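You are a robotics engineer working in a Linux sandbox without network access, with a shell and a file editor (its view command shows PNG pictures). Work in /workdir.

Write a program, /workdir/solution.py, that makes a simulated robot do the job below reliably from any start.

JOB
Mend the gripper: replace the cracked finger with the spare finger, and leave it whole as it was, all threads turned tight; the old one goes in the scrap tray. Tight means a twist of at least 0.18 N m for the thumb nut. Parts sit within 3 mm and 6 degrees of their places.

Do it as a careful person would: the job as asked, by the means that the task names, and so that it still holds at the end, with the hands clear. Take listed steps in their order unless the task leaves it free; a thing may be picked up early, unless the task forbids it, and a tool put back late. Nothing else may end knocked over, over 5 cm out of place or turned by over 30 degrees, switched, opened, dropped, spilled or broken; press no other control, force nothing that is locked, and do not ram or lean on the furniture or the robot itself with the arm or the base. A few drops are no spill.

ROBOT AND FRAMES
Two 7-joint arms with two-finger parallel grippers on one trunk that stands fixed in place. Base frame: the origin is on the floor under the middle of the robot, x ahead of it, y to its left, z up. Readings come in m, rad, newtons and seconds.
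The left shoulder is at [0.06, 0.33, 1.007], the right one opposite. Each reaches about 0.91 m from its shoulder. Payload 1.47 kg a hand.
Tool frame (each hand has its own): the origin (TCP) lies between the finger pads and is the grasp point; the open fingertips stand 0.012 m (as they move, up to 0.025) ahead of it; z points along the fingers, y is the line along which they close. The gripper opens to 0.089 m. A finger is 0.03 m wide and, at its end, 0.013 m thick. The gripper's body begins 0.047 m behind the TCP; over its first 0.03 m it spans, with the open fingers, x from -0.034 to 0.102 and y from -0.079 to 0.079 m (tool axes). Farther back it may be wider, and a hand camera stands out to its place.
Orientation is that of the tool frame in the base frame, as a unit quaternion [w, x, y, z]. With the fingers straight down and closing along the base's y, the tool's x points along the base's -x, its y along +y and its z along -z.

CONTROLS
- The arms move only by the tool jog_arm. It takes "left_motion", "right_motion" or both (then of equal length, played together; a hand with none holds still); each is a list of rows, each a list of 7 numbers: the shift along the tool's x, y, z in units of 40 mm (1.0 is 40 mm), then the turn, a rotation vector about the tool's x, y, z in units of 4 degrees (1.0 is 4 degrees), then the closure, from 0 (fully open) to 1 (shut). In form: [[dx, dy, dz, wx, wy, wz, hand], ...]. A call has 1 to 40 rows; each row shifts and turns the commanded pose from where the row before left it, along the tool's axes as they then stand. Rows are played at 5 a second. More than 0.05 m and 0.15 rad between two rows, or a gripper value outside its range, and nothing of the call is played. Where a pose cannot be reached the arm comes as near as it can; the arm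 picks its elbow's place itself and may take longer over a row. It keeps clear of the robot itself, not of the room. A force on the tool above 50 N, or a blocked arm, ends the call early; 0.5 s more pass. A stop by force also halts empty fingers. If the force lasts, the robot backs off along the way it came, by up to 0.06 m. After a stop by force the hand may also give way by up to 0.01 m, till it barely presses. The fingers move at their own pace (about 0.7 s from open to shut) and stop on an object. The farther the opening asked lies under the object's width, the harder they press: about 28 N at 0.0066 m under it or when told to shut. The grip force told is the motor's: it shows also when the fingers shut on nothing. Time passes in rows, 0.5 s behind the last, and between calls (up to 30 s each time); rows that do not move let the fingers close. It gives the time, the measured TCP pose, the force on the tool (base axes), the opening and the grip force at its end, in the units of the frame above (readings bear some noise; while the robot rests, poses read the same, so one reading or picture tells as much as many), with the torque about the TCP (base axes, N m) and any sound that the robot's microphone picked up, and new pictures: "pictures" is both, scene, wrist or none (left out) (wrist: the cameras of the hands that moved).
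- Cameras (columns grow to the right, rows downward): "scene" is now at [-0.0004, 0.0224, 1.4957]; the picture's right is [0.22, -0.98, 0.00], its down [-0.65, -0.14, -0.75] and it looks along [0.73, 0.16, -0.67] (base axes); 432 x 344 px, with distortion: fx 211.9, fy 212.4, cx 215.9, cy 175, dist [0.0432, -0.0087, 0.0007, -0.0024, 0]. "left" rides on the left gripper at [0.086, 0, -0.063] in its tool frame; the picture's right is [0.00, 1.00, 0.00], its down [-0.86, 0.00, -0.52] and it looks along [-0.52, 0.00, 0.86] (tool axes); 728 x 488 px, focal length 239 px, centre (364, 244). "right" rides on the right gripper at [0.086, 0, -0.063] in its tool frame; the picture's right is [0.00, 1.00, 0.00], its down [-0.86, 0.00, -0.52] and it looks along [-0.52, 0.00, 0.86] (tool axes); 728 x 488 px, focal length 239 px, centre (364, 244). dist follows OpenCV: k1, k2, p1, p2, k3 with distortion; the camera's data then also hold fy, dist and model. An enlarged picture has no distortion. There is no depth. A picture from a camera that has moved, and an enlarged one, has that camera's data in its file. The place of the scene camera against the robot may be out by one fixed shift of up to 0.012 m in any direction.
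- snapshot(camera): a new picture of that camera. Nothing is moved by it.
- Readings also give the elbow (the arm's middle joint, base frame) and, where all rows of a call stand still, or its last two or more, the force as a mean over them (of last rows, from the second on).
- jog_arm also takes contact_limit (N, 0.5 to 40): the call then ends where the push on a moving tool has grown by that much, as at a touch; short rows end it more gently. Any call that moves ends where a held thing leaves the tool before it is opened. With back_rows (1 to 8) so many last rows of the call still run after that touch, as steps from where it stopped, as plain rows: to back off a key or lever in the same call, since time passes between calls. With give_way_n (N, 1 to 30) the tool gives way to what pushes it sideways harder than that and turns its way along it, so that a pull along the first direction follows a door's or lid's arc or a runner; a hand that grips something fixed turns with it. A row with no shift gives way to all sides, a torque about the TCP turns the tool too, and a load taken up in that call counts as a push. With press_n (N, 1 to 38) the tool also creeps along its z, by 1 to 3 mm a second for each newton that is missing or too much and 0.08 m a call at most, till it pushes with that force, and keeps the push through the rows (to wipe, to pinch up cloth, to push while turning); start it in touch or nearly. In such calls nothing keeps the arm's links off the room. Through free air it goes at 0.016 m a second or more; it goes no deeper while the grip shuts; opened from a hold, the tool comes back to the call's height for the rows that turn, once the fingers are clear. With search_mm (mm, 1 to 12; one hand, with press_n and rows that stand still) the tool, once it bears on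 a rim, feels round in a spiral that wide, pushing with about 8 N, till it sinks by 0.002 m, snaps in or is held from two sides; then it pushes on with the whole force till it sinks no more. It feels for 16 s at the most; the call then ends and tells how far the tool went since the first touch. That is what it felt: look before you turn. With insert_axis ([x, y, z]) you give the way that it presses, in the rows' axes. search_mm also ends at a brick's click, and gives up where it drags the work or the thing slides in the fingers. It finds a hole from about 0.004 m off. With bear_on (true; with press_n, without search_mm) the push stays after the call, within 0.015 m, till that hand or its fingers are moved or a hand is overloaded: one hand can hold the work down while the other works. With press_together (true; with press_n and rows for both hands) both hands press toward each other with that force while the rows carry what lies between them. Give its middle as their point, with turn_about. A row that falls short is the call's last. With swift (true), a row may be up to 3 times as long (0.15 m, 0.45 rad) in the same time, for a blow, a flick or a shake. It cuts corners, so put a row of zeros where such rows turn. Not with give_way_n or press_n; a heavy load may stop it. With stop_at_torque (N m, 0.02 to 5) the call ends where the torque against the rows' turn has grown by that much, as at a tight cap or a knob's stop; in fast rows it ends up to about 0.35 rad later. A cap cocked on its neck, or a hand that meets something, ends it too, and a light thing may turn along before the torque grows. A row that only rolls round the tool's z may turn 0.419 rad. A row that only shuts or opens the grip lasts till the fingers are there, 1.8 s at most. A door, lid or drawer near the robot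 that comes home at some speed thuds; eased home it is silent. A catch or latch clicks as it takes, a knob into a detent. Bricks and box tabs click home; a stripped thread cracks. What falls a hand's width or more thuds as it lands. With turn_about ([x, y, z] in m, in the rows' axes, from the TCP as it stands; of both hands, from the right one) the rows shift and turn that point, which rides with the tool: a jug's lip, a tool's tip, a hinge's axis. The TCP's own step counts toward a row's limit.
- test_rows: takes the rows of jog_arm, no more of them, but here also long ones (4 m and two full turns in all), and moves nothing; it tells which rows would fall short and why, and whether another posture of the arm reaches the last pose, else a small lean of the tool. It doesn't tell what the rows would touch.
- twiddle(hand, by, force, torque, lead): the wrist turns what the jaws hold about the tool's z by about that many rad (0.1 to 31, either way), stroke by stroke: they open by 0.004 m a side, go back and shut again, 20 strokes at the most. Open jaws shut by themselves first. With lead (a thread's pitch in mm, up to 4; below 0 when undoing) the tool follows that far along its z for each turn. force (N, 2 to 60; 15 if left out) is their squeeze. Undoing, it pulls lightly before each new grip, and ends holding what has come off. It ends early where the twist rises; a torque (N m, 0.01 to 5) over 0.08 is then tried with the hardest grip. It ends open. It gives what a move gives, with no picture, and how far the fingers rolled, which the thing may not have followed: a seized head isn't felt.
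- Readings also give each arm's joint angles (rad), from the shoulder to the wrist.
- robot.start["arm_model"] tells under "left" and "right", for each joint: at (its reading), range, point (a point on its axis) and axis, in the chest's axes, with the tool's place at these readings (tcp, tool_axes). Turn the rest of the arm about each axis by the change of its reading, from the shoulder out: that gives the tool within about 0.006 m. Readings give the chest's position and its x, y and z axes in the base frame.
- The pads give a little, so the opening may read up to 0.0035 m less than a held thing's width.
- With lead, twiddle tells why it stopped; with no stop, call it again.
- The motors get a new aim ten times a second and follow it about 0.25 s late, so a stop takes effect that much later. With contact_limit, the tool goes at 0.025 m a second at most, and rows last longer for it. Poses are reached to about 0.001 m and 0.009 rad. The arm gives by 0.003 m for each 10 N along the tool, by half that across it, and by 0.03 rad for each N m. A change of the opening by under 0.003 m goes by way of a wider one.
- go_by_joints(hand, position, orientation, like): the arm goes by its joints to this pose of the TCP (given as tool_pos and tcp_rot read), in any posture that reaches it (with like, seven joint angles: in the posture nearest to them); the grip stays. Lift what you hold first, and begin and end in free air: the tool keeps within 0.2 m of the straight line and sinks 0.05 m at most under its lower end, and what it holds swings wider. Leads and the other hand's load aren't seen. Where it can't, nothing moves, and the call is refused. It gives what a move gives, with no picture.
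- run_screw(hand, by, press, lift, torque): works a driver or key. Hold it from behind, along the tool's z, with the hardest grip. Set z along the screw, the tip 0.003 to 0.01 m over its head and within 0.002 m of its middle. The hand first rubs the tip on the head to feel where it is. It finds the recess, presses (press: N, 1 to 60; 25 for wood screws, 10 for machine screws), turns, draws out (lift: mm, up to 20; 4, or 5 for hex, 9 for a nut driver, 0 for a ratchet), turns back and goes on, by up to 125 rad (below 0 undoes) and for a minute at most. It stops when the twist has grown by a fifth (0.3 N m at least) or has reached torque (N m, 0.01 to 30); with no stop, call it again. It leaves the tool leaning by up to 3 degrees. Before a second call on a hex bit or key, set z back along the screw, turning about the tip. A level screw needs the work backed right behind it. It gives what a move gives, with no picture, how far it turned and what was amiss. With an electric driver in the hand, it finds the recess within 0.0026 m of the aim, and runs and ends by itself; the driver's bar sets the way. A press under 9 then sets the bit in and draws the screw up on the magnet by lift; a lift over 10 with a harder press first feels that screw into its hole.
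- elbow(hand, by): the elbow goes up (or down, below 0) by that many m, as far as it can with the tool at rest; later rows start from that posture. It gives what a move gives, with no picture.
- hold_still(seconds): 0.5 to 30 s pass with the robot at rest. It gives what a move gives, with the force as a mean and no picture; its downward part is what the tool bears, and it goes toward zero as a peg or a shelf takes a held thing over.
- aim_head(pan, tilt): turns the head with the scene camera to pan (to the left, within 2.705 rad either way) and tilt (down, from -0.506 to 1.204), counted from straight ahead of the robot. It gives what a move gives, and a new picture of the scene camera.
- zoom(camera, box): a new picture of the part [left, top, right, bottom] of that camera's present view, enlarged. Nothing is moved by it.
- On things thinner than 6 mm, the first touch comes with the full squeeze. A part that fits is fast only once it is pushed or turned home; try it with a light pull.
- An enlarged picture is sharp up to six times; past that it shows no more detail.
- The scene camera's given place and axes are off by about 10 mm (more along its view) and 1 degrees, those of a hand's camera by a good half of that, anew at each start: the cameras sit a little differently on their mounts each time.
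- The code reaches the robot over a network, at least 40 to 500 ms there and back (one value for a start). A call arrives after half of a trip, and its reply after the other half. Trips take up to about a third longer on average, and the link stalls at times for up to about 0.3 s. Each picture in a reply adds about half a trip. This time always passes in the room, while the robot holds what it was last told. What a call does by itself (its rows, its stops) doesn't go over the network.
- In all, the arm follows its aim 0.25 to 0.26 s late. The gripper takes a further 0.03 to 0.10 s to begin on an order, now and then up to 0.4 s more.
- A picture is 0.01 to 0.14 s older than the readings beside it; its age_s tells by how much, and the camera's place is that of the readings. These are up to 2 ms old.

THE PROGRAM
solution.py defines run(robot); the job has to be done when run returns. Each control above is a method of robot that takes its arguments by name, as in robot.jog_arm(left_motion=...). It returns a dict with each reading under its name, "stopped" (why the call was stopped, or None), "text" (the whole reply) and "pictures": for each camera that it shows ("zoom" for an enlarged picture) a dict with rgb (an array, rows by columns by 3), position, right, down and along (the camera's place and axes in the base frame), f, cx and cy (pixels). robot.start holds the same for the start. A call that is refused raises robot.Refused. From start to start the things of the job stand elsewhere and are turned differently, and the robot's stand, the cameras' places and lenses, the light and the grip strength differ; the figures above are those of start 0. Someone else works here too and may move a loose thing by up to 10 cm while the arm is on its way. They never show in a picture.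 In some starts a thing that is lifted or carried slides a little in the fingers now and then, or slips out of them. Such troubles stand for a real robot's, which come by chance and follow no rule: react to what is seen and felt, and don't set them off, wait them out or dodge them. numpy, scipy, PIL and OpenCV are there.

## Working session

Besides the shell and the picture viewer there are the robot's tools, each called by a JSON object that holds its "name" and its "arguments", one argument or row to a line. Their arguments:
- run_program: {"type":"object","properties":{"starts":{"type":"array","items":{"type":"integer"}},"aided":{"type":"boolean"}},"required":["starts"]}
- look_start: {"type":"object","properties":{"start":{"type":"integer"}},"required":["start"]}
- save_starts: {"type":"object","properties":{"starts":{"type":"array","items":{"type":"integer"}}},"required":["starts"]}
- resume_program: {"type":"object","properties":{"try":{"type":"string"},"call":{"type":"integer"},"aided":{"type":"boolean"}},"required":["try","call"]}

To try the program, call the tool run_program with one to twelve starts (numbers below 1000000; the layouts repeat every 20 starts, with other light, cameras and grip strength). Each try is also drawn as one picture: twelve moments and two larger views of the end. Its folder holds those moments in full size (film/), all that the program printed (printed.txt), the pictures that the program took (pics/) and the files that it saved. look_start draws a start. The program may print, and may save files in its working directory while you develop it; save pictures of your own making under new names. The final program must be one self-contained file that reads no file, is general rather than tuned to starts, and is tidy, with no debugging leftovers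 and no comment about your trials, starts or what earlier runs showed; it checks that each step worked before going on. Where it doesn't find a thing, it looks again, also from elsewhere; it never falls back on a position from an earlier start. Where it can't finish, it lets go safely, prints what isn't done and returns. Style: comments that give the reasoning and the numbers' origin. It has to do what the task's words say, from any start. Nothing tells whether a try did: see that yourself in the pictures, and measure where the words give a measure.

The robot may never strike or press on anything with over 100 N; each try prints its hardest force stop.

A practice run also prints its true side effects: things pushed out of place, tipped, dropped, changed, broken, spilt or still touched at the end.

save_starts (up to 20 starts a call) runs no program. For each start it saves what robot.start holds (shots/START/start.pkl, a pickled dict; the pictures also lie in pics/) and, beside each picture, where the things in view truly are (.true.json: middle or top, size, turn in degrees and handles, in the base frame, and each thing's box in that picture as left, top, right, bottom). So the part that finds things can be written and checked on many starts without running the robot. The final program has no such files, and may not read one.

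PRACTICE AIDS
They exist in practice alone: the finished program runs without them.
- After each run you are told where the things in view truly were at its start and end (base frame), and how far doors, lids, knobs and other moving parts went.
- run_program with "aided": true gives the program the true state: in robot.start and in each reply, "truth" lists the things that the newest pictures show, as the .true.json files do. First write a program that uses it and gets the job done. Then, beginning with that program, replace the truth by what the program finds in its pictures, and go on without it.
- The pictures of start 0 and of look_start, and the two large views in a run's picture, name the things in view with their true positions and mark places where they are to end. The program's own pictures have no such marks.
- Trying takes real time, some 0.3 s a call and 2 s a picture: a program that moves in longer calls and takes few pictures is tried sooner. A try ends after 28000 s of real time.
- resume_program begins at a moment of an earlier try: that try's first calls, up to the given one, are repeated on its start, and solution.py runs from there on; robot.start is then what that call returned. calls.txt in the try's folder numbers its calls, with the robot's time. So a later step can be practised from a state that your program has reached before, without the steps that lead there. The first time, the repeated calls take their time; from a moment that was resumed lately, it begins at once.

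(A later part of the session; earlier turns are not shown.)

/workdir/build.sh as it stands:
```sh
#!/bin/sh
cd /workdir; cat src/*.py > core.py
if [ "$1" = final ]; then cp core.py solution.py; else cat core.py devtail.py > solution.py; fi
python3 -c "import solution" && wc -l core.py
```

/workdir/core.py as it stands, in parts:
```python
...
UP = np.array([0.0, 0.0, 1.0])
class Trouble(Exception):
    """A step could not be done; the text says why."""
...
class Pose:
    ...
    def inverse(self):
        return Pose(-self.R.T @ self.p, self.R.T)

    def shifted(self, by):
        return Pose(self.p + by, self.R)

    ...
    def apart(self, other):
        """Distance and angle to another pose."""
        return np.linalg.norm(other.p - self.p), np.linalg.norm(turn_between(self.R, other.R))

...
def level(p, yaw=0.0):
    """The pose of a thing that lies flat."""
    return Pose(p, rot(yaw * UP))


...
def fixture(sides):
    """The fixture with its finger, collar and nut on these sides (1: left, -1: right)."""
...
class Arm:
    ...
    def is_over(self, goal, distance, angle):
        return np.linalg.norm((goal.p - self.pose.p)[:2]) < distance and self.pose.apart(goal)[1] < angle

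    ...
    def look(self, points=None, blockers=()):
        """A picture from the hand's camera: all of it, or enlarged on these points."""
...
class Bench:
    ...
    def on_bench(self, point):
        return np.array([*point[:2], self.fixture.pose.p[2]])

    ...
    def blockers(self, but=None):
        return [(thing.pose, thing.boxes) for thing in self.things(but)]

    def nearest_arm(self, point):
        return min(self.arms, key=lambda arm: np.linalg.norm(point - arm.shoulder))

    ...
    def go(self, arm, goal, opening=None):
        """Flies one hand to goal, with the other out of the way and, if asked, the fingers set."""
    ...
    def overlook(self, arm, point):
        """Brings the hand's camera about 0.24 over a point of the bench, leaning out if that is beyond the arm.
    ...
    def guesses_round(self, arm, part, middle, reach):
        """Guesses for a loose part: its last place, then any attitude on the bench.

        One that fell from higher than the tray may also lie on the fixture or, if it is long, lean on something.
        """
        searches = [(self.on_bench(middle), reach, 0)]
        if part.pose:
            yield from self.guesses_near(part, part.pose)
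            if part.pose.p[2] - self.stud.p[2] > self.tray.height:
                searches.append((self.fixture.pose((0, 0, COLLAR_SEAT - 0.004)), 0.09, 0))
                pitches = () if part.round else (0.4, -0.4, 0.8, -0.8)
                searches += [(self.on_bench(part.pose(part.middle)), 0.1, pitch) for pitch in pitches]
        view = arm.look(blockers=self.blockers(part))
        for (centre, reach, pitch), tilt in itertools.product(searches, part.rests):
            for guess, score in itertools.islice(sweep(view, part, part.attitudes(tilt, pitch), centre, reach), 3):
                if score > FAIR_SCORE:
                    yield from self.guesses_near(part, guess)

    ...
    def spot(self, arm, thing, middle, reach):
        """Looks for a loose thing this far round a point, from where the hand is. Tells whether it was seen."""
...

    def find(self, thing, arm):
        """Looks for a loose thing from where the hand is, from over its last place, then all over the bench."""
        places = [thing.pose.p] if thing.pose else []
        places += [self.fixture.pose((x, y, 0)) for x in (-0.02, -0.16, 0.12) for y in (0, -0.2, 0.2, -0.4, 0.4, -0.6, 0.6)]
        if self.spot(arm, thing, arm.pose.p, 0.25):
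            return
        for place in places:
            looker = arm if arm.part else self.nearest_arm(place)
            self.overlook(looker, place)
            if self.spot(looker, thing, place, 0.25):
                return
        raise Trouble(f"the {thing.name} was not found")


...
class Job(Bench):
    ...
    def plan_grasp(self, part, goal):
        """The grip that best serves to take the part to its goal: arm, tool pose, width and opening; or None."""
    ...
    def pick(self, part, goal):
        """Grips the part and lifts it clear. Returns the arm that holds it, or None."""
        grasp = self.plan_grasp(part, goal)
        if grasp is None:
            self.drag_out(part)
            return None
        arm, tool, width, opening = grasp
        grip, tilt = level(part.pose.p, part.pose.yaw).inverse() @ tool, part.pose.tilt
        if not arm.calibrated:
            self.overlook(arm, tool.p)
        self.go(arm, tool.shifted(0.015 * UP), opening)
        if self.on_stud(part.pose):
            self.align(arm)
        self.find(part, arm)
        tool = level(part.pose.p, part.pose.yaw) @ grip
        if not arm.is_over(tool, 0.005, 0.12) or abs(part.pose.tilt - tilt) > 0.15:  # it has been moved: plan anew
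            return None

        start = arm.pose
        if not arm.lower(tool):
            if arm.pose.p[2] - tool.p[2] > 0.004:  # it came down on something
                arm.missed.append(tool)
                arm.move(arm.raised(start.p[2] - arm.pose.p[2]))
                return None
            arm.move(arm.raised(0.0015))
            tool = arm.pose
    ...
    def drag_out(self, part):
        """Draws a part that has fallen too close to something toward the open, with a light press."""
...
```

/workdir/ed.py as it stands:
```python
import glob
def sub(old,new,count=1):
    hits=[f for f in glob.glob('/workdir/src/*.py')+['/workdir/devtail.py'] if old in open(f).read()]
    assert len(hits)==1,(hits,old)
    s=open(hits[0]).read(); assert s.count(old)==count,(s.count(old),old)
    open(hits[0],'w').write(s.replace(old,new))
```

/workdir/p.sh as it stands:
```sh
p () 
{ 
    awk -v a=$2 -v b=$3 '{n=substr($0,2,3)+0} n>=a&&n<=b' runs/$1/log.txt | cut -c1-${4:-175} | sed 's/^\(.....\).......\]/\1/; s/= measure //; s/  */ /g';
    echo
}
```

```bash
cd /workdir && python3 - <<'EOF'
from ed import sub
sub('''        searches = [(self.on_bench(middle), reach, 0)]
''', '''        searches, rests = [(self.on_bench(middle), reach, 0)], part.rests
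''')
sub('''                searches += [(self.on_bench(part.pose(part.middle)), 0.1, pitch) for pitch in pitches]
        view = arm.look(blockers=self.blockers(part))
        for (centre, reach, pitch), tilt in itertools.product(searches, part.rests):
''', '''                searches += [(self.on_bench(part.pose(part.middle)), 0.1, pitch) for pitch in pitches]
            elif part is self.collar and part.pose.tilt < 0.5:
                rests = (0,)  # only a fall could set it on its edge, where it looks like any grey bar
        view = arm.look(blockers=self.blockers(part))
        for (centre, reach, pitch), tilt in itertools.product(searches, rests):
''')
sub('''    def find(self, thing, arm):
        """Looks for a loose thing from where the hand is, from over its last place, then all over the bench."""
        places = [thing.pose.p] if thing.pose else []
        places += [self.fixture.pose((x, y, 0)) for x in (-0.02, -0.16, 0.12) for y in (0, -0.2, 0.2, -0.4, 0.4, -0.6, 0.6)]
        if self.spot(arm, thing, arm.pose.p, 0.25):
            return
        for place in places:
            looker = arm if arm.part else self.nearest_arm(place)
            self.overlook(looker, place)
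            if self.spot(looker, thing, place, 0.25):
                return
        raise Trouble(f"the {thing.name} was not found")''', '''    def spot_from_above(self, thing, place):
        """Looks for a loose thing from over this place, with the nearer hand unless the other holds something."""
        arm = next((arm for arm in self.arms if arm.part), self.nearest_arm(place))
        self.overlook(arm, place)
        return self.spot(arm, thing, place, 0.25)

    def find(self, thing, arm):
        """Looks for a loose thing from where the hand is, from over its last place, then all over the bench.

        Tells whether the first look was enough.
        """
        if self.spot(arm, thing, arm.pose.p, 0.25):
            return True
        places = [thing.pose.p] if thing.pose else []
        places += [self.fixture.pose((x, y, 0)) for x in (-0.02, -0.16, 0.12) for y in (0, -0.2, 0.2, -0.4, 0.4, -0.6, 0.6)]
        if any(self.spot_from_above(thing, place) for place in places):
            return False
        raise Trouble(f"the {thing.name} was not found")''')
sub('''        grasp = self.plan_grasp(part, goal)
        if grasp is None:
            self.drag_out(part)
            return None
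        arm, tool, width, opening = grasp
        grip, tilt = level(part.pose.p, part.pose.yaw).inverse() @ tool, part.pose.tilt
''', '''        grasp = self.plan_grasp(part, goal)
        if grasp is None and self.spot_from_above(part, part.pose.p):
            grasp = self.plan_grasp(part, goal)
        if grasp is None:
            self.drag_out(part)
            return None
        arm, tool, width, opening = grasp
        last, grip = part.pose, level(part.pose.p, part.pose.yaw).inverse() @ tool
''')
sub('''        self.find(part, arm)
        tool = level(part.pose.p, part.pose.yaw) @ grip
        if not arm.is_over(tool, 0.005, 0.12) or abs(part.pose.tilt - tilt) > 0.15:  # it has been moved: plan anew
            return None
''', '''        if not self.find(part, arm) and part.pose.apart(last)[0] < 0.005:  # it is only hidden from the gripping side
            self.go(arm, tool.shifted(0.015 * UP), opening)
        tool = level(part.pose.p, part.pose.yaw) @ grip
        if not arm.is_over(tool, 0.005, 0.12) or abs(part.pose.tilt - last.tilt) > 0.15:  # it has been moved: plan anew
            return None
''')
EOF
./build.sh
```

```text
1621 core.py
```

{"name": "run_program", "arguments": {
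  "starts": [3010,2042,3012,3013,3014,3015,3016,3017,3018,3019,4010,4005]
}}

```text
start 3010: the program ran to its end; ended at 553 s after 169 calls; force stops 0; side effects: none; picture: runs/039_start3010/film.png
truly, at the start (base frame, m): orange finger middle [0.62, 0.036, 0.794], turned -90.0 degrees; clamp collar middle [0.657, 0.036, 0.804], turned -90.0 degrees; spare finger middle [0.596, -0.26, 0.746], turned -83.0 degrees; clamp collar middle [0.657, -0.036, 0.804], turned -90.0 degrees; thumb nut middle [0.657, 0.036, 0.817], turned -90.0 degrees; thumb nut middle [0.657, -0.036, 0.817], turned -90.0 degrees; cracked finger middle [0.621, -0.036, 0.794], turned -90.0 degrees; scrap tray top [0.66, 0.24, 0.744], turned 90.0 degrees
truly, at the end (base frame, m): orange finger middle [0.62, 0.036, 0.794], turned -90.0 degrees; spare finger middle [0.62, -0.036, 0.794], turned -90.0 degrees; clamp collar middle [0.658, -0.036, 0.804], turned -105.0 degrees; thumb nut middle [0.657, 0.036, 0.817], turned -90.0 degrees; thumb nut middle [0.657, -0.036, 0.817], turned -128.0 degrees; cracked finger middle [0.661, 0.238, 0.75], turned -90.0 degrees; scrap tray top [0.66, 0.24, 0.744], turned 90.0 degrees; scrap tray middle [0.66, 0.24, 0.754], turned -90.0 degrees
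The gripper is mended.

start 2042: the program ran to its end; ended at 618 s after 188 calls; force stops 0; side effects: none; picture: runs/039_start2042/film.png
truly, at the start (base frame, m): orange finger middle [0.621, 0.036, 0.794], turned -90.0 degrees; clamp collar middle [0.657, 0.036, 0.804], turned -90.0 degrees; spare finger middle [0.603, -0.207, 0.746], turned 105.0 degrees; clamp collar middle [0.657, -0.036, 0.804], turned -90.0 degrees; thumb nut middle [0.657, 0.036, 0.817], turned -90.0 degrees; thumb nut middle [0.657, -0.036, 0.817], turned -90.0 degrees; cracked finger middle [0.621, -0.036, 0.794], turned -90.0 degrees; scrap tray top [0.66, 0.24, 0.744], turned 90.0 degrees
truly, at the end (base frame, m): orange finger middle [0.621, 0.036, 0.794], turned -90.0 degrees; spare finger middle [0.621, -0.036, 0.794], turned -90.0 degrees; clamp collar middle [0.658, -0.036, 0.804], turned -102.0 degrees; thumb nut middle [0.657, 0.036, 0.817], turned -90.0 degrees; thumb nut middle [0.657, -0.036, 0.817], turned -59.0 degrees; cracked finger middle [0.662, 0.242, 0.75], turned -90.0 degrees; scrap tray top [0.66, 0.24, 0.744], turned 90.0 degrees; scrap tray middle [0.66, 0.24, 0.754], turned -90.0 degrees
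The gripper is mended.

start 3012: the program ran to its end; ended at 594 s after 186 calls; force stops 0; side effects: none; picture: runs/039_start3012/film.png
truly, at the start (base frame, m): orange finger middle [0.62, 0.086, 0.794], turned -90.0 degrees; clamp collar middle [0.657, 0.086, 0.804], turned -90.0 degrees; spare finger middle [0.574, -0.115, 0.746], turned -42.0 degrees; clamp collar middle [0.657, 0.014, 0.804], turned -90.0 degrees; thumb nut middle [0.657, 0.086, 0.817], turned -90.0 degrees; thumb nut middle [0.657, 0.014, 0.817], turned -90.0 degrees; cracked finger middle [0.62, 0.014, 0.794], turned -90.0 degrees; scrap tray top [0.66, 0.29, 0.744], turned 90.0 degrees; scrap tray middle [0.66, 0.29, 0.754], turned -90.0 degrees
truly, at the end (base frame, m): orange finger middle [0.62, 0.086, 0.794], turned -90.0 degrees; spare finger middle [0.621, 0.014, 0.794], turned -90.0 degrees; clamp collar middle [0.657, 0.015, 0.804], turned -106.0 degrees; thumb nut middle [0.657, 0.086, 0.817], turned -90.0 degrees; thumb nut middle [0.657, 0.014, 0.817], turned 88.0 degrees; cracked finger middle [0.66, 0.294, 0.75], turned -90.0 degrees; scrap tray top [0.66, 0.29, 0.744], turned 90.0 degrees; scrap tray middle [0.66, 0.29, 0.754], turned -90.0 degrees
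The gripper is mended.

start 3013: the program ran to its end; ended at 588 s after 168 calls; force stops 0; side effects: none; picture: runs/039_start3013/film.png
truly, at the start (base frame, m): orange finger middle [0.621, -0.064, 0.794], turned -90.0 degrees; clamp collar middle [0.657, -0.064, 0.804], turned -90.0 degrees; spare finger middle [0.552, -0.017, 0.746], turned 14.0 degrees; clamp collar middle [0.657, -0.136, 0.804], turned -90.0 degrees; thumb nut middle [0.657, -0.064, 0.817], turned -90.0 degrees; thumb nut middle [0.657, -0.136, 0.817], turned -90.0 degrees; cracked finger middle [0.621, -0.136, 0.794], turned -90.0 degrees; scrap tray top [0.66, 0.14, 0.744], turned 90.0 degrees; scrap tray middle [0.66, 0.14, 0.754], turned -90.0 degrees
truly, at the end (base frame, m): orange finger middle [0.621, -0.064, 0.794], turned -90.0 degrees; spare finger middle [0.621, -0.136, 0.794], turned -90.0 degrees; clamp collar middle [0.657, -0.135, 0.804], turned -63.0 degrees; thumb nut middle [0.657, -0.064, 0.817], turned -90.0 degrees; thumb nut middle [0.657, -0.136, 0.817], turned -120.0 degrees; cracked finger middle [0.664, 0.141, 0.75], turned -90.0 degrees; scrap tray top [0.66, 0.14, 0.744], turned 90.0 degrees
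The gripper is mended.

start 3014: the program ran to its end; ended at 1057 s after 513 calls; force stops 0; side effects: none; picture: runs/039_start3014/film.png
truly, at the start (base frame, m): orange finger middle [0.62, 0.036, 0.794], turned -90.0 degrees; clamp collar middle [0.657, 0.036, 0.804], turned -90.0 degrees; spare finger middle [0.701, -0.208, 0.746], turned 104.0 degrees; clamp collar middle [0.657, -0.036, 0.804], turned -90.0 degrees; thumb nut middle [0.657, 0.036, 0.817], turned -90.0 degrees; thumb nut middle [0.657, -0.036, 0.817], turned -90.0 degrees; cracked finger middle [0.621, -0.036, 0.794], turned -90.0 degrees; scrap tray top [0.66, 0.24, 0.744], turned 90.0 degrees; scrap tray middle [0.66, 0.24, 0.754], turned -90.0 degrees
truly, at the end (base frame, m): orange finger middle [0.62, 0.036, 0.794], turned -90.0 degrees; clamp collar middle [0.657, 0.036, 0.804], turned -90.0 degrees; spare finger middle [0.621, -0.036, 0.794], turned -90.0 degrees; clamp collar middle [0.658, -0.035, 0.804], turned 139.0 degrees; thumb nut middle [0.657, 0.036, 0.817], turned -90.0 degrees; thumb nut middle [0.657, -0.036, 0.817], turned -175.0 degrees; cracked finger middle [0.66, 0.242, 0.75], turned 90.0 degrees; scrap tray top [0.66, 0.24, 0.744], turned 90.0 degrees; scrap tray middle [0.66, 0.24, 0.754], turned -90.0 degrees
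Searching, as the collar slipped out.
Searching, as the cracked finger slipped out.
The gripper is mended.

start 3015: the program ran to its end; ended at 650 s after 225 calls; force stops 0; side effects: none; picture: runs/039_start3015/film.png
truly, at the start (base frame, m): orange finger middle [0.62, 0.136, 0.794], turned -90.0 degrees; clamp collar middle [0.657, 0.136, 0.804], turned -90.0 degrees; spare finger middle [0.621, -0.16, 0.746], turned 76.0 degrees; clamp collar middle [0.657, 0.064, 0.804], turned -90.0 degrees; thumb nut middle [0.657, 0.136, 0.817], turned -90.0 degrees; thumb nut middle [0.657, 0.064, 0.817], turned -90.0 degrees; cracked finger middle [0.62, 0.064, 0.794], turned -90.0 degrees; scrap tray top [0.538, 0.062, 0.744], turned 1.0 degrees; scrap tray middle [0.538, 0.062, 0.754], turned -179.0 degrees
truly, at the end (base frame, m): orange finger middle [0.62, 0.136, 0.794], turned -90.0 degrees; clamp collar middle [0.657, 0.136, 0.804], turned -90.0 degrees; spare finger middle [0.62, 0.064, 0.794], turned -90.0 degrees; clamp collar middle [0.658, 0.065, 0.804], turned -90.0 degrees; thumb nut middle [0.657, 0.136, 0.817], turned -90.0 degrees; thumb nut middle [0.657, 0.064, 0.817], turned 128.0 degrees; cracked finger middle [0.54, 0.062, 0.75], turned -180.0 degrees; scrap tray top [0.538, 0.062, 0.744], turned 1.0 degrees
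The gripper is mended.

start 3016: the program ran to its end; ended at 651 s after 190 calls; force stops 0; side effects: none; picture: runs/039_start3016/film.png
truly, at the start (base frame, m): orange finger middle [0.464, -0.413, 0.794], turned -135.0 degrees; clamp collar middle [0.49, -0.439, 0.804], turned -135.0 degrees; spare finger middle [0.425, -0.362, 0.746], turned 147.0 degrees; clamp collar middle [0.439, -0.49, 0.804], turned -135.0 degrees; thumb nut middle [0.49, -0.439, 0.817], turned -135.0 degrees; thumb nut middle [0.439, -0.49, 0.817], turned -135.0 degrees; cracked finger middle [0.413, -0.464, 0.794], turned -135.0 degrees; scrap tray top [0.636, -0.297, 0.744], turned 45.0 degrees; scrap tray middle [0.636, -0.297, 0.754], turned -135.0 degrees
truly, at the end (base frame, m): orange finger middle [0.464, -0.413, 0.794], turned -135.0 degrees; clamp collar middle [0.49, -0.439, 0.804], turned -135.0 degrees; spare finger middle [0.413, -0.464, 0.794], turned -136.0 degrees; clamp collar middle [0.44, -0.49, 0.804], turned -112.0 degrees; thumb nut middle [0.49, -0.439, 0.817], turned -135.0 degrees; thumb nut middle [0.439, -0.49, 0.817], turned 125.0 degrees; cracked finger middle [0.639, -0.294, 0.75], turned -135.0 degrees; scrap tray top [0.636, -0.297, 0.744], turned 45.0 degrees; scrap tray middle [0.636, -0.297, 0.754], turned -135.0 degrees
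The gripper is mended.

start 3017: the program ran to its end; ended at 721 s after 273 calls; force stops 0; side effects: gr worn was dropped, not set down; picture: runs/039_start3017/film.png
truly, at the start (base frame, m): orange finger middle [0.62, 0.036, 0.794], turned -90.0 degrees; clamp collar middle [0.657, 0.036, 0.804], turned -90.0 degrees; spare finger middle [0.56, -0.244, 0.746], turned -147.0 degrees; clamp collar middle [0.657, -0.036, 0.804], turned -90.0 degrees; thumb nut middle [0.657, 0.036, 0.817], turned -90.0 degrees; thumb nut middle [0.657, -0.036, 0.817], turned -90.0 degrees; cracked finger middle [0.621, -0.036, 0.794], turned -90.0 degrees; scrap tray top [0.66, 0.24, 0.744], turned 90.0 degrees; scrap tray middle [0.66, 0.24, 0.754], turned -90.0 degrees
truly, at the end (base frame, m): orange finger middle [0.621, 0.037, 0.794], turned -91.0 degrees; spare finger middle [0.56, -0.244, 0.746], turned -147.0 degrees; clamp collar middle [0.577, -0.12, 0.744], turned -95.0 degrees; thumb nut middle [0.657, 0.036, 0.817], turned -91.0 degrees; thumb nut middle [0.658, -0.161, 0.749], turned -146.0 degrees; cracked finger middle [0.595, 0.006, 0.746], turned -117.0 degrees; scrap tray top [0.66, 0.24, 0.744], turned 90.0 degrees; scrap tray middle [0.66, 0.24, 0.754], turned -90.0 degrees
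Searching, as the cracked finger slipped out.
Stopped, as the cracked finger lies where no hand can get at it.
Stopped, as the cracked finger lies where no hand can get at it.
Not done: put the cracked finger in the scrap tray; fit the spare finger; put the collar on; put the thumb nut on; turn the thumb nut tight.

start 3018: the program ran to its end; ended at 704 s after 207 calls; force stops 0; side effects: none; picture: runs/039_start3018/film.png
truly, at the start (base frame, m): orange finger middle [0.62, 0.036, 0.794], turned -90.0 degrees; clamp collar middle [0.657, 0.036, 0.804], turned -90.0 degrees; spare finger middle [0.672, -0.193, 0.746], turned 80.0 degrees; clamp collar middle [0.657, -0.036, 0.804], turned -90.0 degrees; thumb nut middle [0.657, 0.036, 0.817], turned -90.0 degrees; thumb nut middle [0.657, -0.036, 0.817], turned -90.0 degrees; cracked finger middle [0.621, -0.036, 0.794], turned -90.0 degrees; scrap tray top [0.66, 0.24, 0.744], turned 90.0 degrees
truly, at the end (base frame, m): orange finger middle [0.62, 0.036, 0.794], turned -90.0 degrees; spare finger middle [0.62, -0.036, 0.794], turned -90.0 degrees; clamp collar middle [0.656, -0.036, 0.804], turned -95.0 degrees; thumb nut middle [0.657, 0.036, 0.817], turned -90.0 degrees; thumb nut middle [0.657, -0.036, 0.817], turned -161.0 degrees; cracked finger middle [0.66, 0.24, 0.75], turned -91.0 degrees; scrap tray top [0.66, 0.24, 0.744], turned 90.0 degrees; scrap tray middle [0.66, 0.24, 0.754], turned -90.0 degrees
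The gripper is mended.

start 3019: the program ran to its end; ended at 571 s after 179 calls; force stops 0; side effects: none; picture: runs/039_start3019/film.png
truly, at the start (base frame, m): orange finger middle [0.62, 0.036, 0.794], turned -90.0 degrees; clamp collar middle [0.657, 0.036, 0.804], turned -90.0 degrees; spare finger middle [0.698, -0.152, 0.746], turned -111.0 degrees; clamp collar middle [0.657, -0.036, 0.804], turned -90.0 degrees; thumb nut middle [0.657, 0.036, 0.817], turned -90.0 degrees; thumb nut middle [0.657, -0.036, 0.817], turned -90.0 degrees; cracked finger middle [0.621, -0.036, 0.794], turned -90.0 degrees; scrap tray top [0.66, 0.24, 0.744], turned 90.0 degrees; scrap tray middle [0.66, 0.24, 0.754], turned -90.0 degrees
truly, at the end (base frame, m): orange finger middle [0.62, 0.036, 0.794], turned -90.0 degrees; spare finger middle [0.621, -0.035, 0.794], turned -90.0 degrees; clamp collar middle [0.658, -0.036, 0.804], turned -94.0 degrees; thumb nut middle [0.657, 0.036, 0.817], turned -90.0 degrees; thumb nut middle [0.657, -0.036, 0.817], turned 167.0 degrees; cracked finger middle [0.662, 0.24, 0.75], turned -90.0 degrees; scrap tray top [0.66, 0.24, 0.744], turned 90.0 degrees; scrap tray middle [0.66, 0.24, 0.754], turned -90.0 degrees
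The gripper is mended.

start 4010: the program ran to its end; ended at 585 s after 182 calls; force stops 0; side effects: none; picture: runs/039_start4010/film.png
truly, at the start (base frame, m): orange finger middle [0.62, 0.036, 0.794], turned -90.0 degrees; clamp collar middle [0.657, 0.036, 0.804], turned -90.0 degrees; spare finger middle [0.596, -0.26, 0.746], turned -83.0 degrees; clamp collar middle [0.657, -0.036, 0.804], turned -90.0 degrees; thumb nut middle [0.657, 0.036, 0.817], turned -90.0 degrees; thumb nut middle [0.657, -0.036, 0.817], turned -90.0 degrees; cracked finger middle [0.621, -0.036, 0.794], turned -90.0 degrees; scrap tray top [0.66, 0.24, 0.744], turned 90.0 degrees
truly, at the end (base frame, m): orange finger middle [0.62, 0.036, 0.794], turned -90.0 degrees; spare finger middle [0.62, -0.035, 0.794], turned -90.0 degrees; clamp collar middle [0.658, -0.036, 0.804], turned -94.0 degrees; thumb nut middle [0.657, 0.036, 0.817], turned -90.0 degrees; thumb nut middle [0.657, -0.036, 0.817], turned -79.0 degrees; cracked finger middle [0.665, 0.244, 0.75], turned -90.0 degrees; scrap tray top [0.66, 0.24, 0.744], turned 90.0 degrees; scrap tray middle [0.66, 0.24, 0.754], turned -90.0 degrees
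The gripper is mended.

start 4005: the program ran to its end; ended at 614 s after 176 calls; force stops 0; side effects: none; picture: runs/039_start4005/film.png
truly, at the start (base frame, m): orange finger middle [0.413, 0.464, 0.794], turned -45.0 degrees; clamp collar middle [0.439, 0.49, 0.804], turned -45.0 degrees; spare finger middle [0.643, 0.377, 0.746], turned -144.0 degrees; clamp collar middle [0.49, 0.439, 0.804], turned -45.0 degrees; thumb nut middle [0.439, 0.49, 0.817], turned -45.0 degrees; thumb nut middle [0.49, 0.439, 0.817], turned -45.0 degrees; cracked finger middle [0.464, 0.413, 0.794], turned -45.0 degrees; scrap tray top [0.379, 0.396, 0.744], turned -134.0 degrees; scrap tray middle [0.379, 0.396, 0.754], turned 46.0 degrees
truly, at the end (base frame, m): orange finger middle [0.413, 0.464, 0.794], turned -45.0 degrees; clamp collar middle [0.439, 0.49, 0.804], turned -45.0 degrees; spare finger middle [0.465, 0.413, 0.794], turned -45.0 degrees; clamp collar middle [0.491, 0.439, 0.804], turned -70.0 degrees; thumb nut middle [0.439, 0.49, 0.817], turned -45.0 degrees; thumb nut middle [0.49, 0.439, 0.817], turned -159.0 degrees; cracked finger middle [0.387, 0.385, 0.75], turned -138.0 degrees; scrap tray top [0.376, 0.392, 0.744], turned -136.0 degrees; scrap tray middle [0.376, 0.392, 0.754], turned 44.0 degrees
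The gripper is mended.
```

```bash
cd /workdir && python3 summ.py runs/039_start3014 runs/039_start3017 runs/039_start3015; . ./p.sh; p 039_start3017 68 273 200 | sed 's/ q \[[^]]*\]//' | head -220
```

```text
039_start3014 513 tw-14 tw-14 tw-6. T@41(z99) T@44(z99) P:colR  RECOVER@64 tilt@74:col90 P:craL  RECOVER@86 none@105:cra DRAG@105 none@127:col DRAG@132 T@138(z39) none@151:col P:craL/12 P:colR/12 none@178:col none@182:col tilt@193:col90 P:colL/12 none@202:col none@213:col tilt@225:col90 P:colL/12 OFF@226 [-1.2 1.6 -4.3] 0.002 none@232:col none@242:col tilt@253:col90 P:colL/12 none@260:col none@270:col tilt@281:col90 P:colR/12 none@293:col none@301:col tilt@312:col90 P:colR/12 none@323:col none@331:col OFF@334 [-1.3 -0.5 -4.6] 0.004 tilt@342:col90 P:colL/12 none@357:col tilt@365:col90 P:colR tilt@368:col90 OFF@369 [-0.1 -0.5 5. ] 0.007 tilt@372:col90 tilt@376:col61 P:spaR P:spaR T@407(z100) P:colR P:thuR T@447(z102) P:thuR T@460(z102) P:thuR T@470(z101) P:thuR T@480(z102) tw14. tw14. tw7.8! tw0.0! | gri0.84 spa0.74 thu0.76 col0.07 cra0.24 tray0.42
039_start3015 225 tw-14 tw-14 tw-6. T@41(z99) T@44(z98) T@47(z99) none@53:tray P:colL none@76:thu none@81:tray none@83:thu P:craL P:spaR P:spaR none@126:cra P:spaR P:colL T@163(z100) T@169(z86) P:thuL T@187(z100) tw14. tw14. tw8.0! tw0.0! | gri0.88 spa0.70 thu0.90 col0.86 cra0.71 tray0.28
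039_start3017 273 none@12:spa tw-14 tw-14 tw-4. tw-3. tw-6. T@59(z99) T@62(z99) T@65(z100) none@72:spa P:colR P:craL  RECOVER@104 none@110:cra none@119:cra DRAG@129 T@135(z44) OFF@136 [1.7 1.3 4. ] 0.005 none@143:cra DRAG@153 T@157(z50) OFF@170 [-2.6 5.1 2.1] 0.011 DRAG@171 OFF@180 [-3.  3.2 -5.9] 0.008 OFF@189 [5.2 0. 3.5] 0.009 DRAG@192 T@196(z48) OFF@208 [-0.3 8.8 1.5] 0.013 DRAG@210 DRAG@214 T@218(z48) DRAG@232 T@236(z50) OFF@248 [-3.5 -1.4 -3.3] 0.003 DRAG@249 OFF@257 [-1.4 0.9 -6.2] 0.004 none@265:thu DRAG@271 | gri0.71 spa0.88 thu0.79 col0.77 cra0.63 tray0.41
[ 68 331.4] jog r ri=6 co=6 [ 0.8 -1.6 112.2] y120.4 t179.5 F [ 0 0 -1] w 25.7 
[ 68 331.4] > place right aside
[ 68 331.4] > deliver right aside
[ 69 331.4] right thumb nut 0.96 [ 0.5 -0.6 85.9] y120.4 t0.4
[ 69 331.4] = inspect right True [ 0.8 0. 26.3] pitch 0.4
[ 70 336.1] jog r ri=18 [ -1.9 -123.2 63.1] y15.7 t179.8 F [1 0 0] w 25.7 
[ 72 336.1] right spare finger 0.43 0.43 s0.13 s0.11 s0.09 s0.08 s0.07 s0.07 None
[ 73 336.1] right thumb nut 0.79 [ -0.9 -122.9 36.9] y15.7 t0.2
[ 73 336.1] = inspect right True [ 1. 0. 26.1] pitch 0.3
[ 74 342.3] jog r ri=20 co=6 [ -2.6 -124.1 26.7] y15.7 t179.2 F [0 0 0] w 25.7 
[ 75 343.5] jog r ri=2 [ -2.6 -124.3 26.7] y15.7 t179.2 F [0 0 0] w 39.3 
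[ 76 344.5] jog r ri=2 [ -0.3 -125.7 62.5] y15.7 t179.3 F [0 0 0] w 39.3 
[ 76 344.5] > find thumb nut right
[ 77 344.5] right thumb nut 1.00 [ 0.7 -126. -0. ] y15.7 t0.0
[ 77 344.5] > bring collar aside
[ 77 344.5] > pick collar aside
[ 77 344.5] = plan_grasp collar aside right [ 0.6 0.4 87.7] y3.3 t180.0 open 0.039
[ 78 347.1] jog r ri=9 [ 0.4 0.9 110.7] y3.3 t179.7 F [0 0 0] w 39.3 
[ 79 347.1] right gripper 0.89 [ 1.3 36.4 -0.5] y0.0 t0.2
[ 79 347.1] > find collar right
[ 80 347.1] right collar 0.95 [ 1.4 0. 62.4] y0.0 t0.5
[ 81 350.6] jog r ri=13 co=6 [ 2.7 -0.3 86.5] y3.4 t179.6 F [0 1 0] w 39.3 
[ 82 351.7] jog r ri=2 [ 2.7 -0.2 86.8] y3.4 t179.7 F [0 0 1] w 22.8 
[ 83 354.5] jog r ri=11 co=6 [ 1.9 0.8 107.9] y3.4 t179.7 F [ 0 0 -1] w 22.8 
[ 83 354.5] > place right aside
[ 83 354.5] > deliver right aside
[ 84 354.5] right collar 0.96 [-0.4 0.5 80.5] y3.4 t0.5
[ 84 354.5] = inspect right True [-2.3 -0. 27.4] pitch 0.3
[ 85 357.6] jog r ri=10 [-76.9 -84. 62.7] y-0.6 t179.7 F [0 0 0] w 22.8 
[ 86 357.6] right thumb nut 0.96 [ 0.4 -125.1 0.2] y15.7 t0.0
[ 87 357.6] right spare finger 0.88 [ -77.9 -239.3 0.8] y-57.1 t0.2
[ 88 357.6] right collar 0.98 [-79.3 -83.9 35.1] y-0.6 t0.2
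[ 88 357.6] = inspect right True [-2.4 0. 27.6] pitch 0.3
[ 89 362.7] jog r ri=19 co=6 [-77.1 -85. 28.2] y-0.8 t179.7 F [0 0 3] w 22.8 
[ 90 363.8] jog r ri=2 [-79. -84.8 25.1] y-0.8 t179.7 F [0 0 0] w 36.8 
[ 91 364.9] jog r ri=2 [-78.5 -82.8 64. ] y-0.8 t179.7 F [ 0 -1 0] w 36.8 
[ 91 364.9] > find collar right
[ 92 364.9] right collar 0.98 [-80.5 -83.7 0.8] y-0.8 t0.1
[ 92 364.9] > bring cracked finger in the scrap tray
[ 92 364.9] > pick cracked finger in the scrap tray
[ 92 364.9] = plan_grasp cracked finger in the scrap tray left [-28.6 0.3 75.7] y-0.0 t180.0 open 0.036
[ 93 370.2] jog r ri=22 [-278.2 -354. 306.9] y-11.7 t179.9 F [ 1 0 -1] w 36.8 
[ 94 371.3] go_ r [-277.2 -353.6 308. ] y-11.2 t180.0 F [ 1 0 -1] w 36.8 
[ 95 372.7] jog l le=2 [-276.8 426.4 307. ] y11.3 t179.7 F [ 0 -1 0] w 36.3 
[ 96 378.9] jog l le=28 [-29.6 -1.4 119.5] y0.3 t179.7 F [ 0 -1 0] w 36.3 
[ 97 378.9] left gripper 0.92 [-0.4 36.1 0.1] y0.2 t0.1
[ 97 378.9] > find cracked finger left
[ 98 378.9] left cracked finger 1.00 [ 0.2 -0.3 50.6] y-0.1 t3.1
[ 99 384.2] jog l le=22 co=6 [-27.2 2.6 78.6] y-0.3 t179.6 F [ 0 -1 0] w 36.3 
[100 385.4] jog l le=2 [-27.3 0.2 78.7] y-0.2 t179.6 F [ 1 -2 0] w 20.1 
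[101 389.4] jog l le=17 co=6 [-28. 1. 111.3] y-0.3 t179.6 F [ 0 0 -1] w 20.1 
[101 389.4] > place left in the scrap tray
[101 389.4] > deliver left in the scrap tray
[102 389.4] left cracked finger 0.77 [-0.7 0.7 82.3] y-0.3 t2.3
[102 389.4] = inspect left True [27.2 -0. 29.1] pitch -2.0
[103 391.9] jog l le=17 [ -6.7 122. 122.6] y-1.2 t179.1 F [ 0 1 -1] w 0.0 stopped in row 9 (left hand): the held thing left the tool
[104 392.9] > recover cracked finger left
[105 394.3] jog l le=2 [ -7.3 118.3 123.7] y-1.3 t179.1 F [ 1 -1 0] w 4.0 
[106 395.3] jog l le=1 [ -8.4 121.6 138.2] y-1.3 t179.1 F [ 0 -1 0] w 4.0 
[107 396.6] jog l le=2 [ -8.6 121.2 138.6] y-1.3 t179.1 F [0 0 0] w 59.8 
[107 396.6] > find cracked finger left
[110 396.6] left cracked finger s0.12 s0.11 s0.21 s0.20 s0.17 s0.22 s0.17 s0.14 s0.19 s0.10 s0.08 s0.18 s0.12 s0.12 None
[111 408.9] jog l le=5 [ 19.1 116.2 170.3] y-22.2 t174.1 F [1 0 0] w 59.8 
[111 408.9] = calibrate left True [ 87.2 -1.1 -66.7]
[119 408.9] left cracked finger s0.26 0.00 0.15 s0.21 s0.18 s0.24 s0.19 s0.18 s0.21 s0.15 s0.14 s0.19 s0.18 s0.13 None
[120 423.1] jog l le=6 [-19.4 35.5 170.5] y-29.7 t174.5 F [-1 -2 0] w 59.8 
[120 423.1] = calibrate left True [ 87.2 -1.1 -66.7]
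[124 423.1] left cracked finger 0.00 0.05 s0.50 0.49 0.87 [-3.2 26.2 8.4] y-25.2 t6.5
[124 423.1] > pick cracked finger in the scrap tray
[124 423.1] = plan_grasp cracked finger in the scrap tray None
[125 431.5] jog l le=26 [-276.5 427.1 305.3] y11.6 t179.8 F [-1 0 0] w 59.8 
[126 432.4] go_ l [-277.4 425.3 308. ] y11.6 t179.8 F [ 1 0 -1] w 59.8 
[127 438.2] jog r ri=26 [ -3.5 24.2 166.6] y28.3 t174.4 F [0 1 1] w 36.8 
[127 438.2] = calibrate right True [ 88.3 -3.3 -65.9]
[129 438.2] right cracked finger 0.72 0.40 s0.34 0.72 0.87 [-2.4 25.4 7.5] y-25.3 t6.4
[129 438.2] = plan_grasp cracked finger in the scrap tray None
[129 438.2] > drag_out cracked finger
[130 446.5] jog r ri=26 [-275.9 -353.7 309.7] y-11.6 t179.5 F [-1 0 0] w 36.8 
[131 447.3] go_ r [-278.9 -354.5 307.9] y-11.5 t180.0 F [1 0 0] w 36.8 
[132 448.6] jog l le=2 [-277.3 425.3 308. ] y11.6 t179.8 F [0 0 0] w 2.2 
[133 455.0] jog l le=28 [ -7. 37. 119.1] y-90.0 t179.8 F [-1 1 1] w 2.2 
[134 455.0] left gripper 0.84 [-1.1 34.8 -0.8] y0.2 t0.1
[135 464.2] jog l le=40 co=6 [-6.5 32.8 43.9] y-90.0 t179.8 F [ 0 -1 1] w 2.2 stopped in row 40 (left hand): TOUCH
[136 468.4] jog l le=18 co=12 [-34.8 34.1 45.9] y-89.9 t179.7 F [1 0 4] w 2.2 
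[136 468.4] = OFF [1.7 1.3 4. ] 0.005
[137 469.8] jog l le=2 [-34.9 34. 46.1] y-89.9 t179.7 F [-1 0 2] w 3.9 
[138 471.1] jog l le=3 [-36.9 34.4 117.8] y-89.9 t179.8 F [-1 0 0] w 3.9 
[139 472.5] jog l le=2 [-36.8 33.9 117.9] y-89.9 t179.7 F [0 0 0] w 59.9 
[139 472.5] > find cracked finger left
[143 472.5] left cracked finger 0.11 0.29 s0.32 0.37 0.26 s0.16 s0.16 s0.19 s0.18 s0.15 None
[144 482.1] jog l le=26 [-273.8 425.2 305.8] y11.1 t179.8 F [0 0 1] w 59.9 
[145 482.9] go_ l [-277.4 426.6 308.3] y11.6 t179.8 F [0 0 0] w 59.9 
[146 488.5] jog r ri=25 [-27.8 26.2 169.5] y29.4 t174.3 F [1 0 0] w 36.8 
[146 488.5] = calibrate right True [ 88.3 -3.3 -65.9]
[150 488.5] right cracked finger 0.21 0.25 s0.29 0.59 0.77 [-13.7 24.6 6.3] y-26.6 t5.3
[150 488.5] > pick cracked finger in the scrap tray
[150 488.5] = plan_grasp cracked finger in the scrap tray None
[151 492.1] jog r ri=2 [-13.9 24.8 171.1] y28.8 t174.1 F [ 1 2 -1] w 36.8 
[151 492.1] = calibrate right True [ 88.3 -3.3 -65.9]
[153 492.1] right cracked finger 0.64 0.39 s0.29 0.64 0.77 [-14.1 24.9 6.3] y-26.7 t4.9
[153 492.1] = plan_grasp cracked finger in the scrap tray None
[153 492.1] > drag_out cracked finger
[154 496.0] jog r ri=2 [-15.6 25.6 170.2] y28.8 t174.3 F [0 0 0] w 1.6 
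[155 498.1] jog r ri=7 [-38.3 30. 82.7] y-0.0 t179.7 F [ 0 -1 0] w 1.6 
[156 498.1] right gripper 0.93 [ 1.6 36.5 0.2] y0.1 t0.0
[157 503.1] jog r ri=24 co=6 [-39.5 31.9 50.1] y0.2 t179.7 F [0 1 1] w 1.6 stopped in row 21 (right hand): TOUCH
[158 507.3] jog r ri=18 co=12 [-71.2 29.6 49.7] y-0.6 t179.8 F [ 2 -1 5] w 1.6 
[159 509.5] jog r ri=2 [-72.4 29.6 49.4] y-0.6 t179.6 F [-1 0 0] w 5.0 
[160 510.3] jog r ri=1 [-71.7 31.9 59. ] y-0.2 t179.6 F [0 1 0] w 5.0 
[161 511.6] jog r ri=2 [-70.7 24.1 56.7] y-0.4 t179.1 F [ -3 -10 -1] w 59.3 
[161 511.6] > find cracked finger right
[164 511.6] right cracked finger 0.03 0.06 s0.32 0.56 0.70 s0.19 s0.18 s0.25 s0.17 s0.16 [-15.7 24. 5.8] y-26.5 t5.4
[165 511.6] right thumb nut 0.98 [ 0.4 -125.6 -0.4] y15.7 t0.1
[166 511.6] right collar 0.96 [-80.3 -84.8 0.1] y-0.8 t0.1
[169 511.6] right cracked finger 0.60 0.68 s0.33 0.58 0.66 s0.20 s0.20 s0.28 0.28 0.31 s0.23 s0.20 [-15.5 23.8 6. ] y-26.2 t6.2
[169 511.6] > pick cracked finger in the scrap tray
[169 511.6] = plan_grasp cracked finger in the scrap tray None
[170 521.1] jog r ri=9 [-18.1 29. 172.1] y28.9 t173.8 F [-1 0 0] w 60.0 
[170 521.1] = OFF [-2.6 5.1 2.1] 0.011
[170 521.1] = calibrate right True [ 88.3 -3.3 -65.9]
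[171 521.1] right cracked finger 0.60 0.72 [-12.2 28.1 14.9] y-26.4 t8.7
[171 521.1] = plan_grasp cracked finger in the scrap tray None
[171 521.1] > drag_out cracked finger
[172 527.8] jog r ri=26 [-277. -352.4 308.8] y-11.6 t179.8 F [0 0 0] w 60.0 
[173 528.5] go_ r [-279. -353.6 306.9] y-11.6 t179.9 F [1 0 1] w 60.0 
[174 530.5] jog l le=2 [-277.4 426.6 308. ] y11.6 t180.0 F [1 0 0] w 1.9 
[175 536.8] jog l le=28 [-37.9 40.7 118.6] y0.1 t179.8 F [ 0 1 -1] w 1.9 
[176 536.8] left gripper 0.76 [-0.3 35.9 0.1] y0.2 t0.2
[177 545.1] jog l le=38 co=6 [-38.9 40.2 48.9] y0.2 t179.6 F [0 0 3] w 1.9 
[178 549.3] jog l le=18 co=12 [-67.1 40.9 49.4] y-0.0 t179.6 F [3 1 7] w 2.4 
[179 551.1] jog l le=2 [-67.4 39.7 48.3] y-0.3 t179.3 F [0 0 0] w 4.5 
[180 552.2] jog l le=2 [-70.4 42.9 88. ] y-0.3 t179.7 F [0 0 0] w 4.5 
[180 552.2] = OFF [-3. 3.2 -5.9] 0.008
[181 553.6] jog l le=2 [-70.4 42.9 88. ] y0.3 t179.7 F [ 0 -1 0] w 60.2 
[181 553.6] > find cracked finger left
[185 553.6] left cracked finger 0.15 0.23 s0.38 0.37 0.79 [-15.2 26.4 7.6] y-26.4 t5.2
[186 553.6] left collar 0.97 [-80.5 -83.6 0.6] y-0.8 t0.2
[188 553.6] left cracked finger 0.36 0.33 s0.39 0.52 0.80 [-15.3 26.3 7.4] y-26.5 t5.0
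[188 553.6] > pick cracked finger in the scrap tray
[188 553.6] = plan_grasp cracked finger in the scrap tray None
[189 563.0] jog l le=26 [-271.8 426. 310.9] y11.0 t179.7 F [0 0 0] w 60.2 
[189 563.0] = OFF [5.2 0. 3.5] 0.009
[190 563.8] go_ l [-277.6 426.6 306.7] y11.6 t179.8 F [1 0 0] w 60.2 
[191 569.6] jog r ri=26 [-15.4 27.6 169.8] y29.0 t174.4 F [0 0 1] w 60.0 
[191 569.6] = calibrate right True [ 88.3 -3.3 -65.9]
[192 569.6] right cracked finger 0.72 0.88 [-14.8 25.9 7.6] y-26.3 t6.3
[192 569.6] = plan_grasp cracked finger in the scrap tray None
[192 569.6] > drag_out cracked finger
[193 572.2] jog r ri=2 [-15.9 27.6 169.3] y29.0 t174.4 F [ 0 0 -1] w 2.9 
[194 574.4] jog r ri=8 [-41.6 31. 83.8] y0.2 t179.6 F [0 0 1] w 2.9 
[195 574.4] right gripper 0.73 [-0.2 36.7 -0.6] y0.1 t0.1
[196 579.9] jog r ri=25 co=6 [-40.7 31.2 48.3] y-0.3 t179.4 F [-1 0 0] w 2.9 stopped in row 24 (right hand): TOUCH
[197 584.0] jog r ri=18 co=12 [-68.3 28.9 47. ] y-0.5 t179.3 F [ 2 -1 5] w 2.9 
[198 585.9] jog r ri=2 [-67.8 29.6 48.3] y-0.4 t179.2 F [0 0 0] w 6.0 
[199 586.6] jog r ri=1 [-71.3 29.3 60.1] y-0.3 t179.5 F [1 0 0] w 6.0 
[200 588.0] jog r ri=2 [-71.1 22.1 57.5] y-0.5 t179.4 F [-1 -8 0] w 59.2 
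[200 588.0] > find cracked finger right
[203 588.0] right cracked finger 0.05 0.08 s0.34 0.59 0.65 s0.19 s0.18 s0.25 s0.19 s0.18 [-18.2 22.9 0.3] y-27.7 t0.0
[204 588.0] right thumb nut 0.93 [ 0.6 -126.2 -0.4] y15.7 t0.1
[205 588.0] right collar 0.96 [-80. -85.3 0.1] y-0.8 t0.1
[207 588.0] right cracked finger 0.53 0.67 s0.36 0.53 0.43 s0.19 s0.18 s0.24 s0.23 s0.19 [-14.9 23.5 6.5] y-26.3 t6.5
[207 588.0] > pick cracked finger in the scrap tray
[207 588.0] = plan_grasp cracked finger in the scrap tray None
[208 596.3] jog r ri=9 [-15.3 32.2 171.5] y28.7 t173.8 F [0 0 0] w 60.0 
[208 596.3] = OFF [-0.3 8.8 1.5] 0.013
[208 596.3] = calibrate right True [ 88.3 -3.3 -65.9]
[210 596.3] right cracked finger 0.63 0.40 s0.27 0.63 0.44 s0.18 s0.13 s0.22 s0.17 s0.17 [-18.4 25.2 0. ] y-28.2 t0.0
[210 596.3] = plan_grasp cracked finger in the scrap tray None
[210 596.3] > drag_out cracked finger
[211 607.2] jog r ri=26 [-277.7 -354.6 308.6] y-11.3 t180.0 F [ 0 -1 -1] w 60.0 
[212 608.0] go_ r [-276.7 -353.9 308.1] y-11.2 t180.0 F [1 0 0] w 60.0 
[212 608.0] > bring cracked finger in the scrap tray
[212 608.0] > pick cracked finger in the scrap tray
[212 608.0] = plan_grasp cracked finger in the scrap tray None
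[213 614.1] jog r ri=25 [-14.9 25.1 170.4] y28.6 t174.3 F [1 0 1] w 60.0 
[213 614.1] = calibrate right True [ 88.3 -3.3 -65.9]
[214 614.1] right cracked finger 0.68 0.86 [-15.1 26.3 6.6] y-26.6 t5.2
[214 614.1] = plan_grasp cracked finger in the scrap tray None
[214 614.1] > drag_out cracked finger
[215 616.6] jog r ri=2 [-14.6 23.5 170.4] y28.6 t174.3 F [1 0 0] w 1.6 
[216 618.6] jog r ri=7 [-42.1 32.8 82.6] y-0.0 t179.7 F [-1 0 0] w 1.6 
[217 618.6] right gripper 0.75 [-0.2 37.4 0.8] y0.1 t0.0
[218 623.8] jog r ri=24 co=6 [-42.9 32.2 48. ] y0.1 t179.6 F [-1 0 1] w 1.6 stopped in row 22 (right hand): TOUCH
[219 627.9] jog r ri=18 co=12 [-70.7 31. 47.5] y-0.2 t179.7 F [3 0 5] w 1.8 
[220 629.7] jog r ri=2 [-72.4 31.3 49. ] y-0.2 t179.7 F [0 1 0] w 5.5 
[221 630.7] jog r ri=2 [-72.5 33.6 90.7] y-0.3 t179.9 F [ 0 -1 0] w 5.5 
[222 632.1] jog r ri=2 [-72.3 33.7 90.8] y-0.3 t179.9 F [0 2 0] w 59.4 
[222 632.1] > find cracked finger right
[225 632.1] right cracked finger 0.05 0.07 s0.38 0.42 0.80 [-13.6 26.5 7.5] y-26.6 t5.7
[226 632.1] right thumb nut 0.96 [ 2. -124.5 0.1] y15.7 t0.0
[227 632.1] right collar 0.93 [-79.2 -83. 0.5] y-0.8 t0.1
[229 632.1] right cracked finger 0.41 0.60 s0.37 0.38 0.79 [-13.6 26.3 7.5] y-26.6 t5.3
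[229 632.1] > pick cracked finger in the scrap tray
[229 632.1] = plan_grasp cracked finger in the scrap tray None
[230 637.3] jog r ri=6 [-15.7 27. 167.9] y29.1 t174.5 F [0 1 0] w 59.4 
[230 637.3] = calibrate right True [ 88.3 -3.3 -65.9]
[232 637.3] right cracked finger 0.68 0.46 s0.26 0.68 0.88 [-15.5 26. 5.5] y-26.5 t5.2
[232 637.3] = plan_grasp cracked finger in the scrap tray None
[232 637.3] > drag_out cracked finger
[233 641.0] jog r ri=2 [-15.3 26. 167.8] y29.1 t174.4 F [-1 0 1] w 2.1 
[234 643.2] jog r ri=8 [-41.8 30.5 84.9] y-0.0 t179.6 F [0 0 0] w 2.1 
[235 643.2] right gripper 0.71 [ 1.1 36.1 -1. ] y0.0 t0.1
[236 648.5] jog r ri=26 co=6 [-41.8 31.1 49.5] y0.1 t179.7 F [0 0 1] w 2.1 stopped in row 23 (right hand): TOUCH
[237 652.7] jog r ri=18 co=12 [-69.6 30.1 49.4] y-0.3 t179.7 F [ 3 -1 5] w 2.4 
[238 654.5] jog r ri=2 [-70.2 31.5 47.4] y-0.5 t179.4 F [0 0 1] w 4.9 
[239 655.6] jog r ri=2 [-70.1 30.2 93.9] y0.1 t179.5 F [0 0 0] w 4.9 
[240 657.0] jog r ri=2 [-69.9 30.4 94.3] y0.1 t179.5 F [ 0 1 -1] w 60.2 
[240 657.0] > find cracked finger right
[243 657.0] right cracked finger 0.06 0.14 s0.38 0.40 0.81 [-15.5 26.2 7.1] y-26.5 t5.0
[244 657.0] right thumb nut 0.95 [ 0.6 -124.5 0.2] y15.7 t0.0
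[245 657.0] right collar 0.93 [-80.8 -83.4 0.6] y-0.8 t0.2
[247 657.0] right cracked finger 0.38 0.35 s0.39 0.37 0.81 [-15.5 26.3 7.1] y-26.5 t5.0
[247 657.0] > pick cracked finger in the scrap tray
[247 657.0] = plan_grasp cracked finger in the scrap tray None
[248 663.2] jog r ri=6 [-19. 24.9 166.7] y28.8 t174.2 F [0 1 0] w 60.2 
[248 663.2] = OFF [-3.5 -1.4 -3.3] 0.003
[248 663.2] = calibrate right True [ 88.3 -3.3 -65.9]
[249 663.2] right cracked finger 0.62 0.80 [-15.4 23.9 7.9] y-26.1 t6.2
[249 663.2] = plan_grasp cracked finger in the scrap tray None
[249 663.2] > drag_out cracked finger
```

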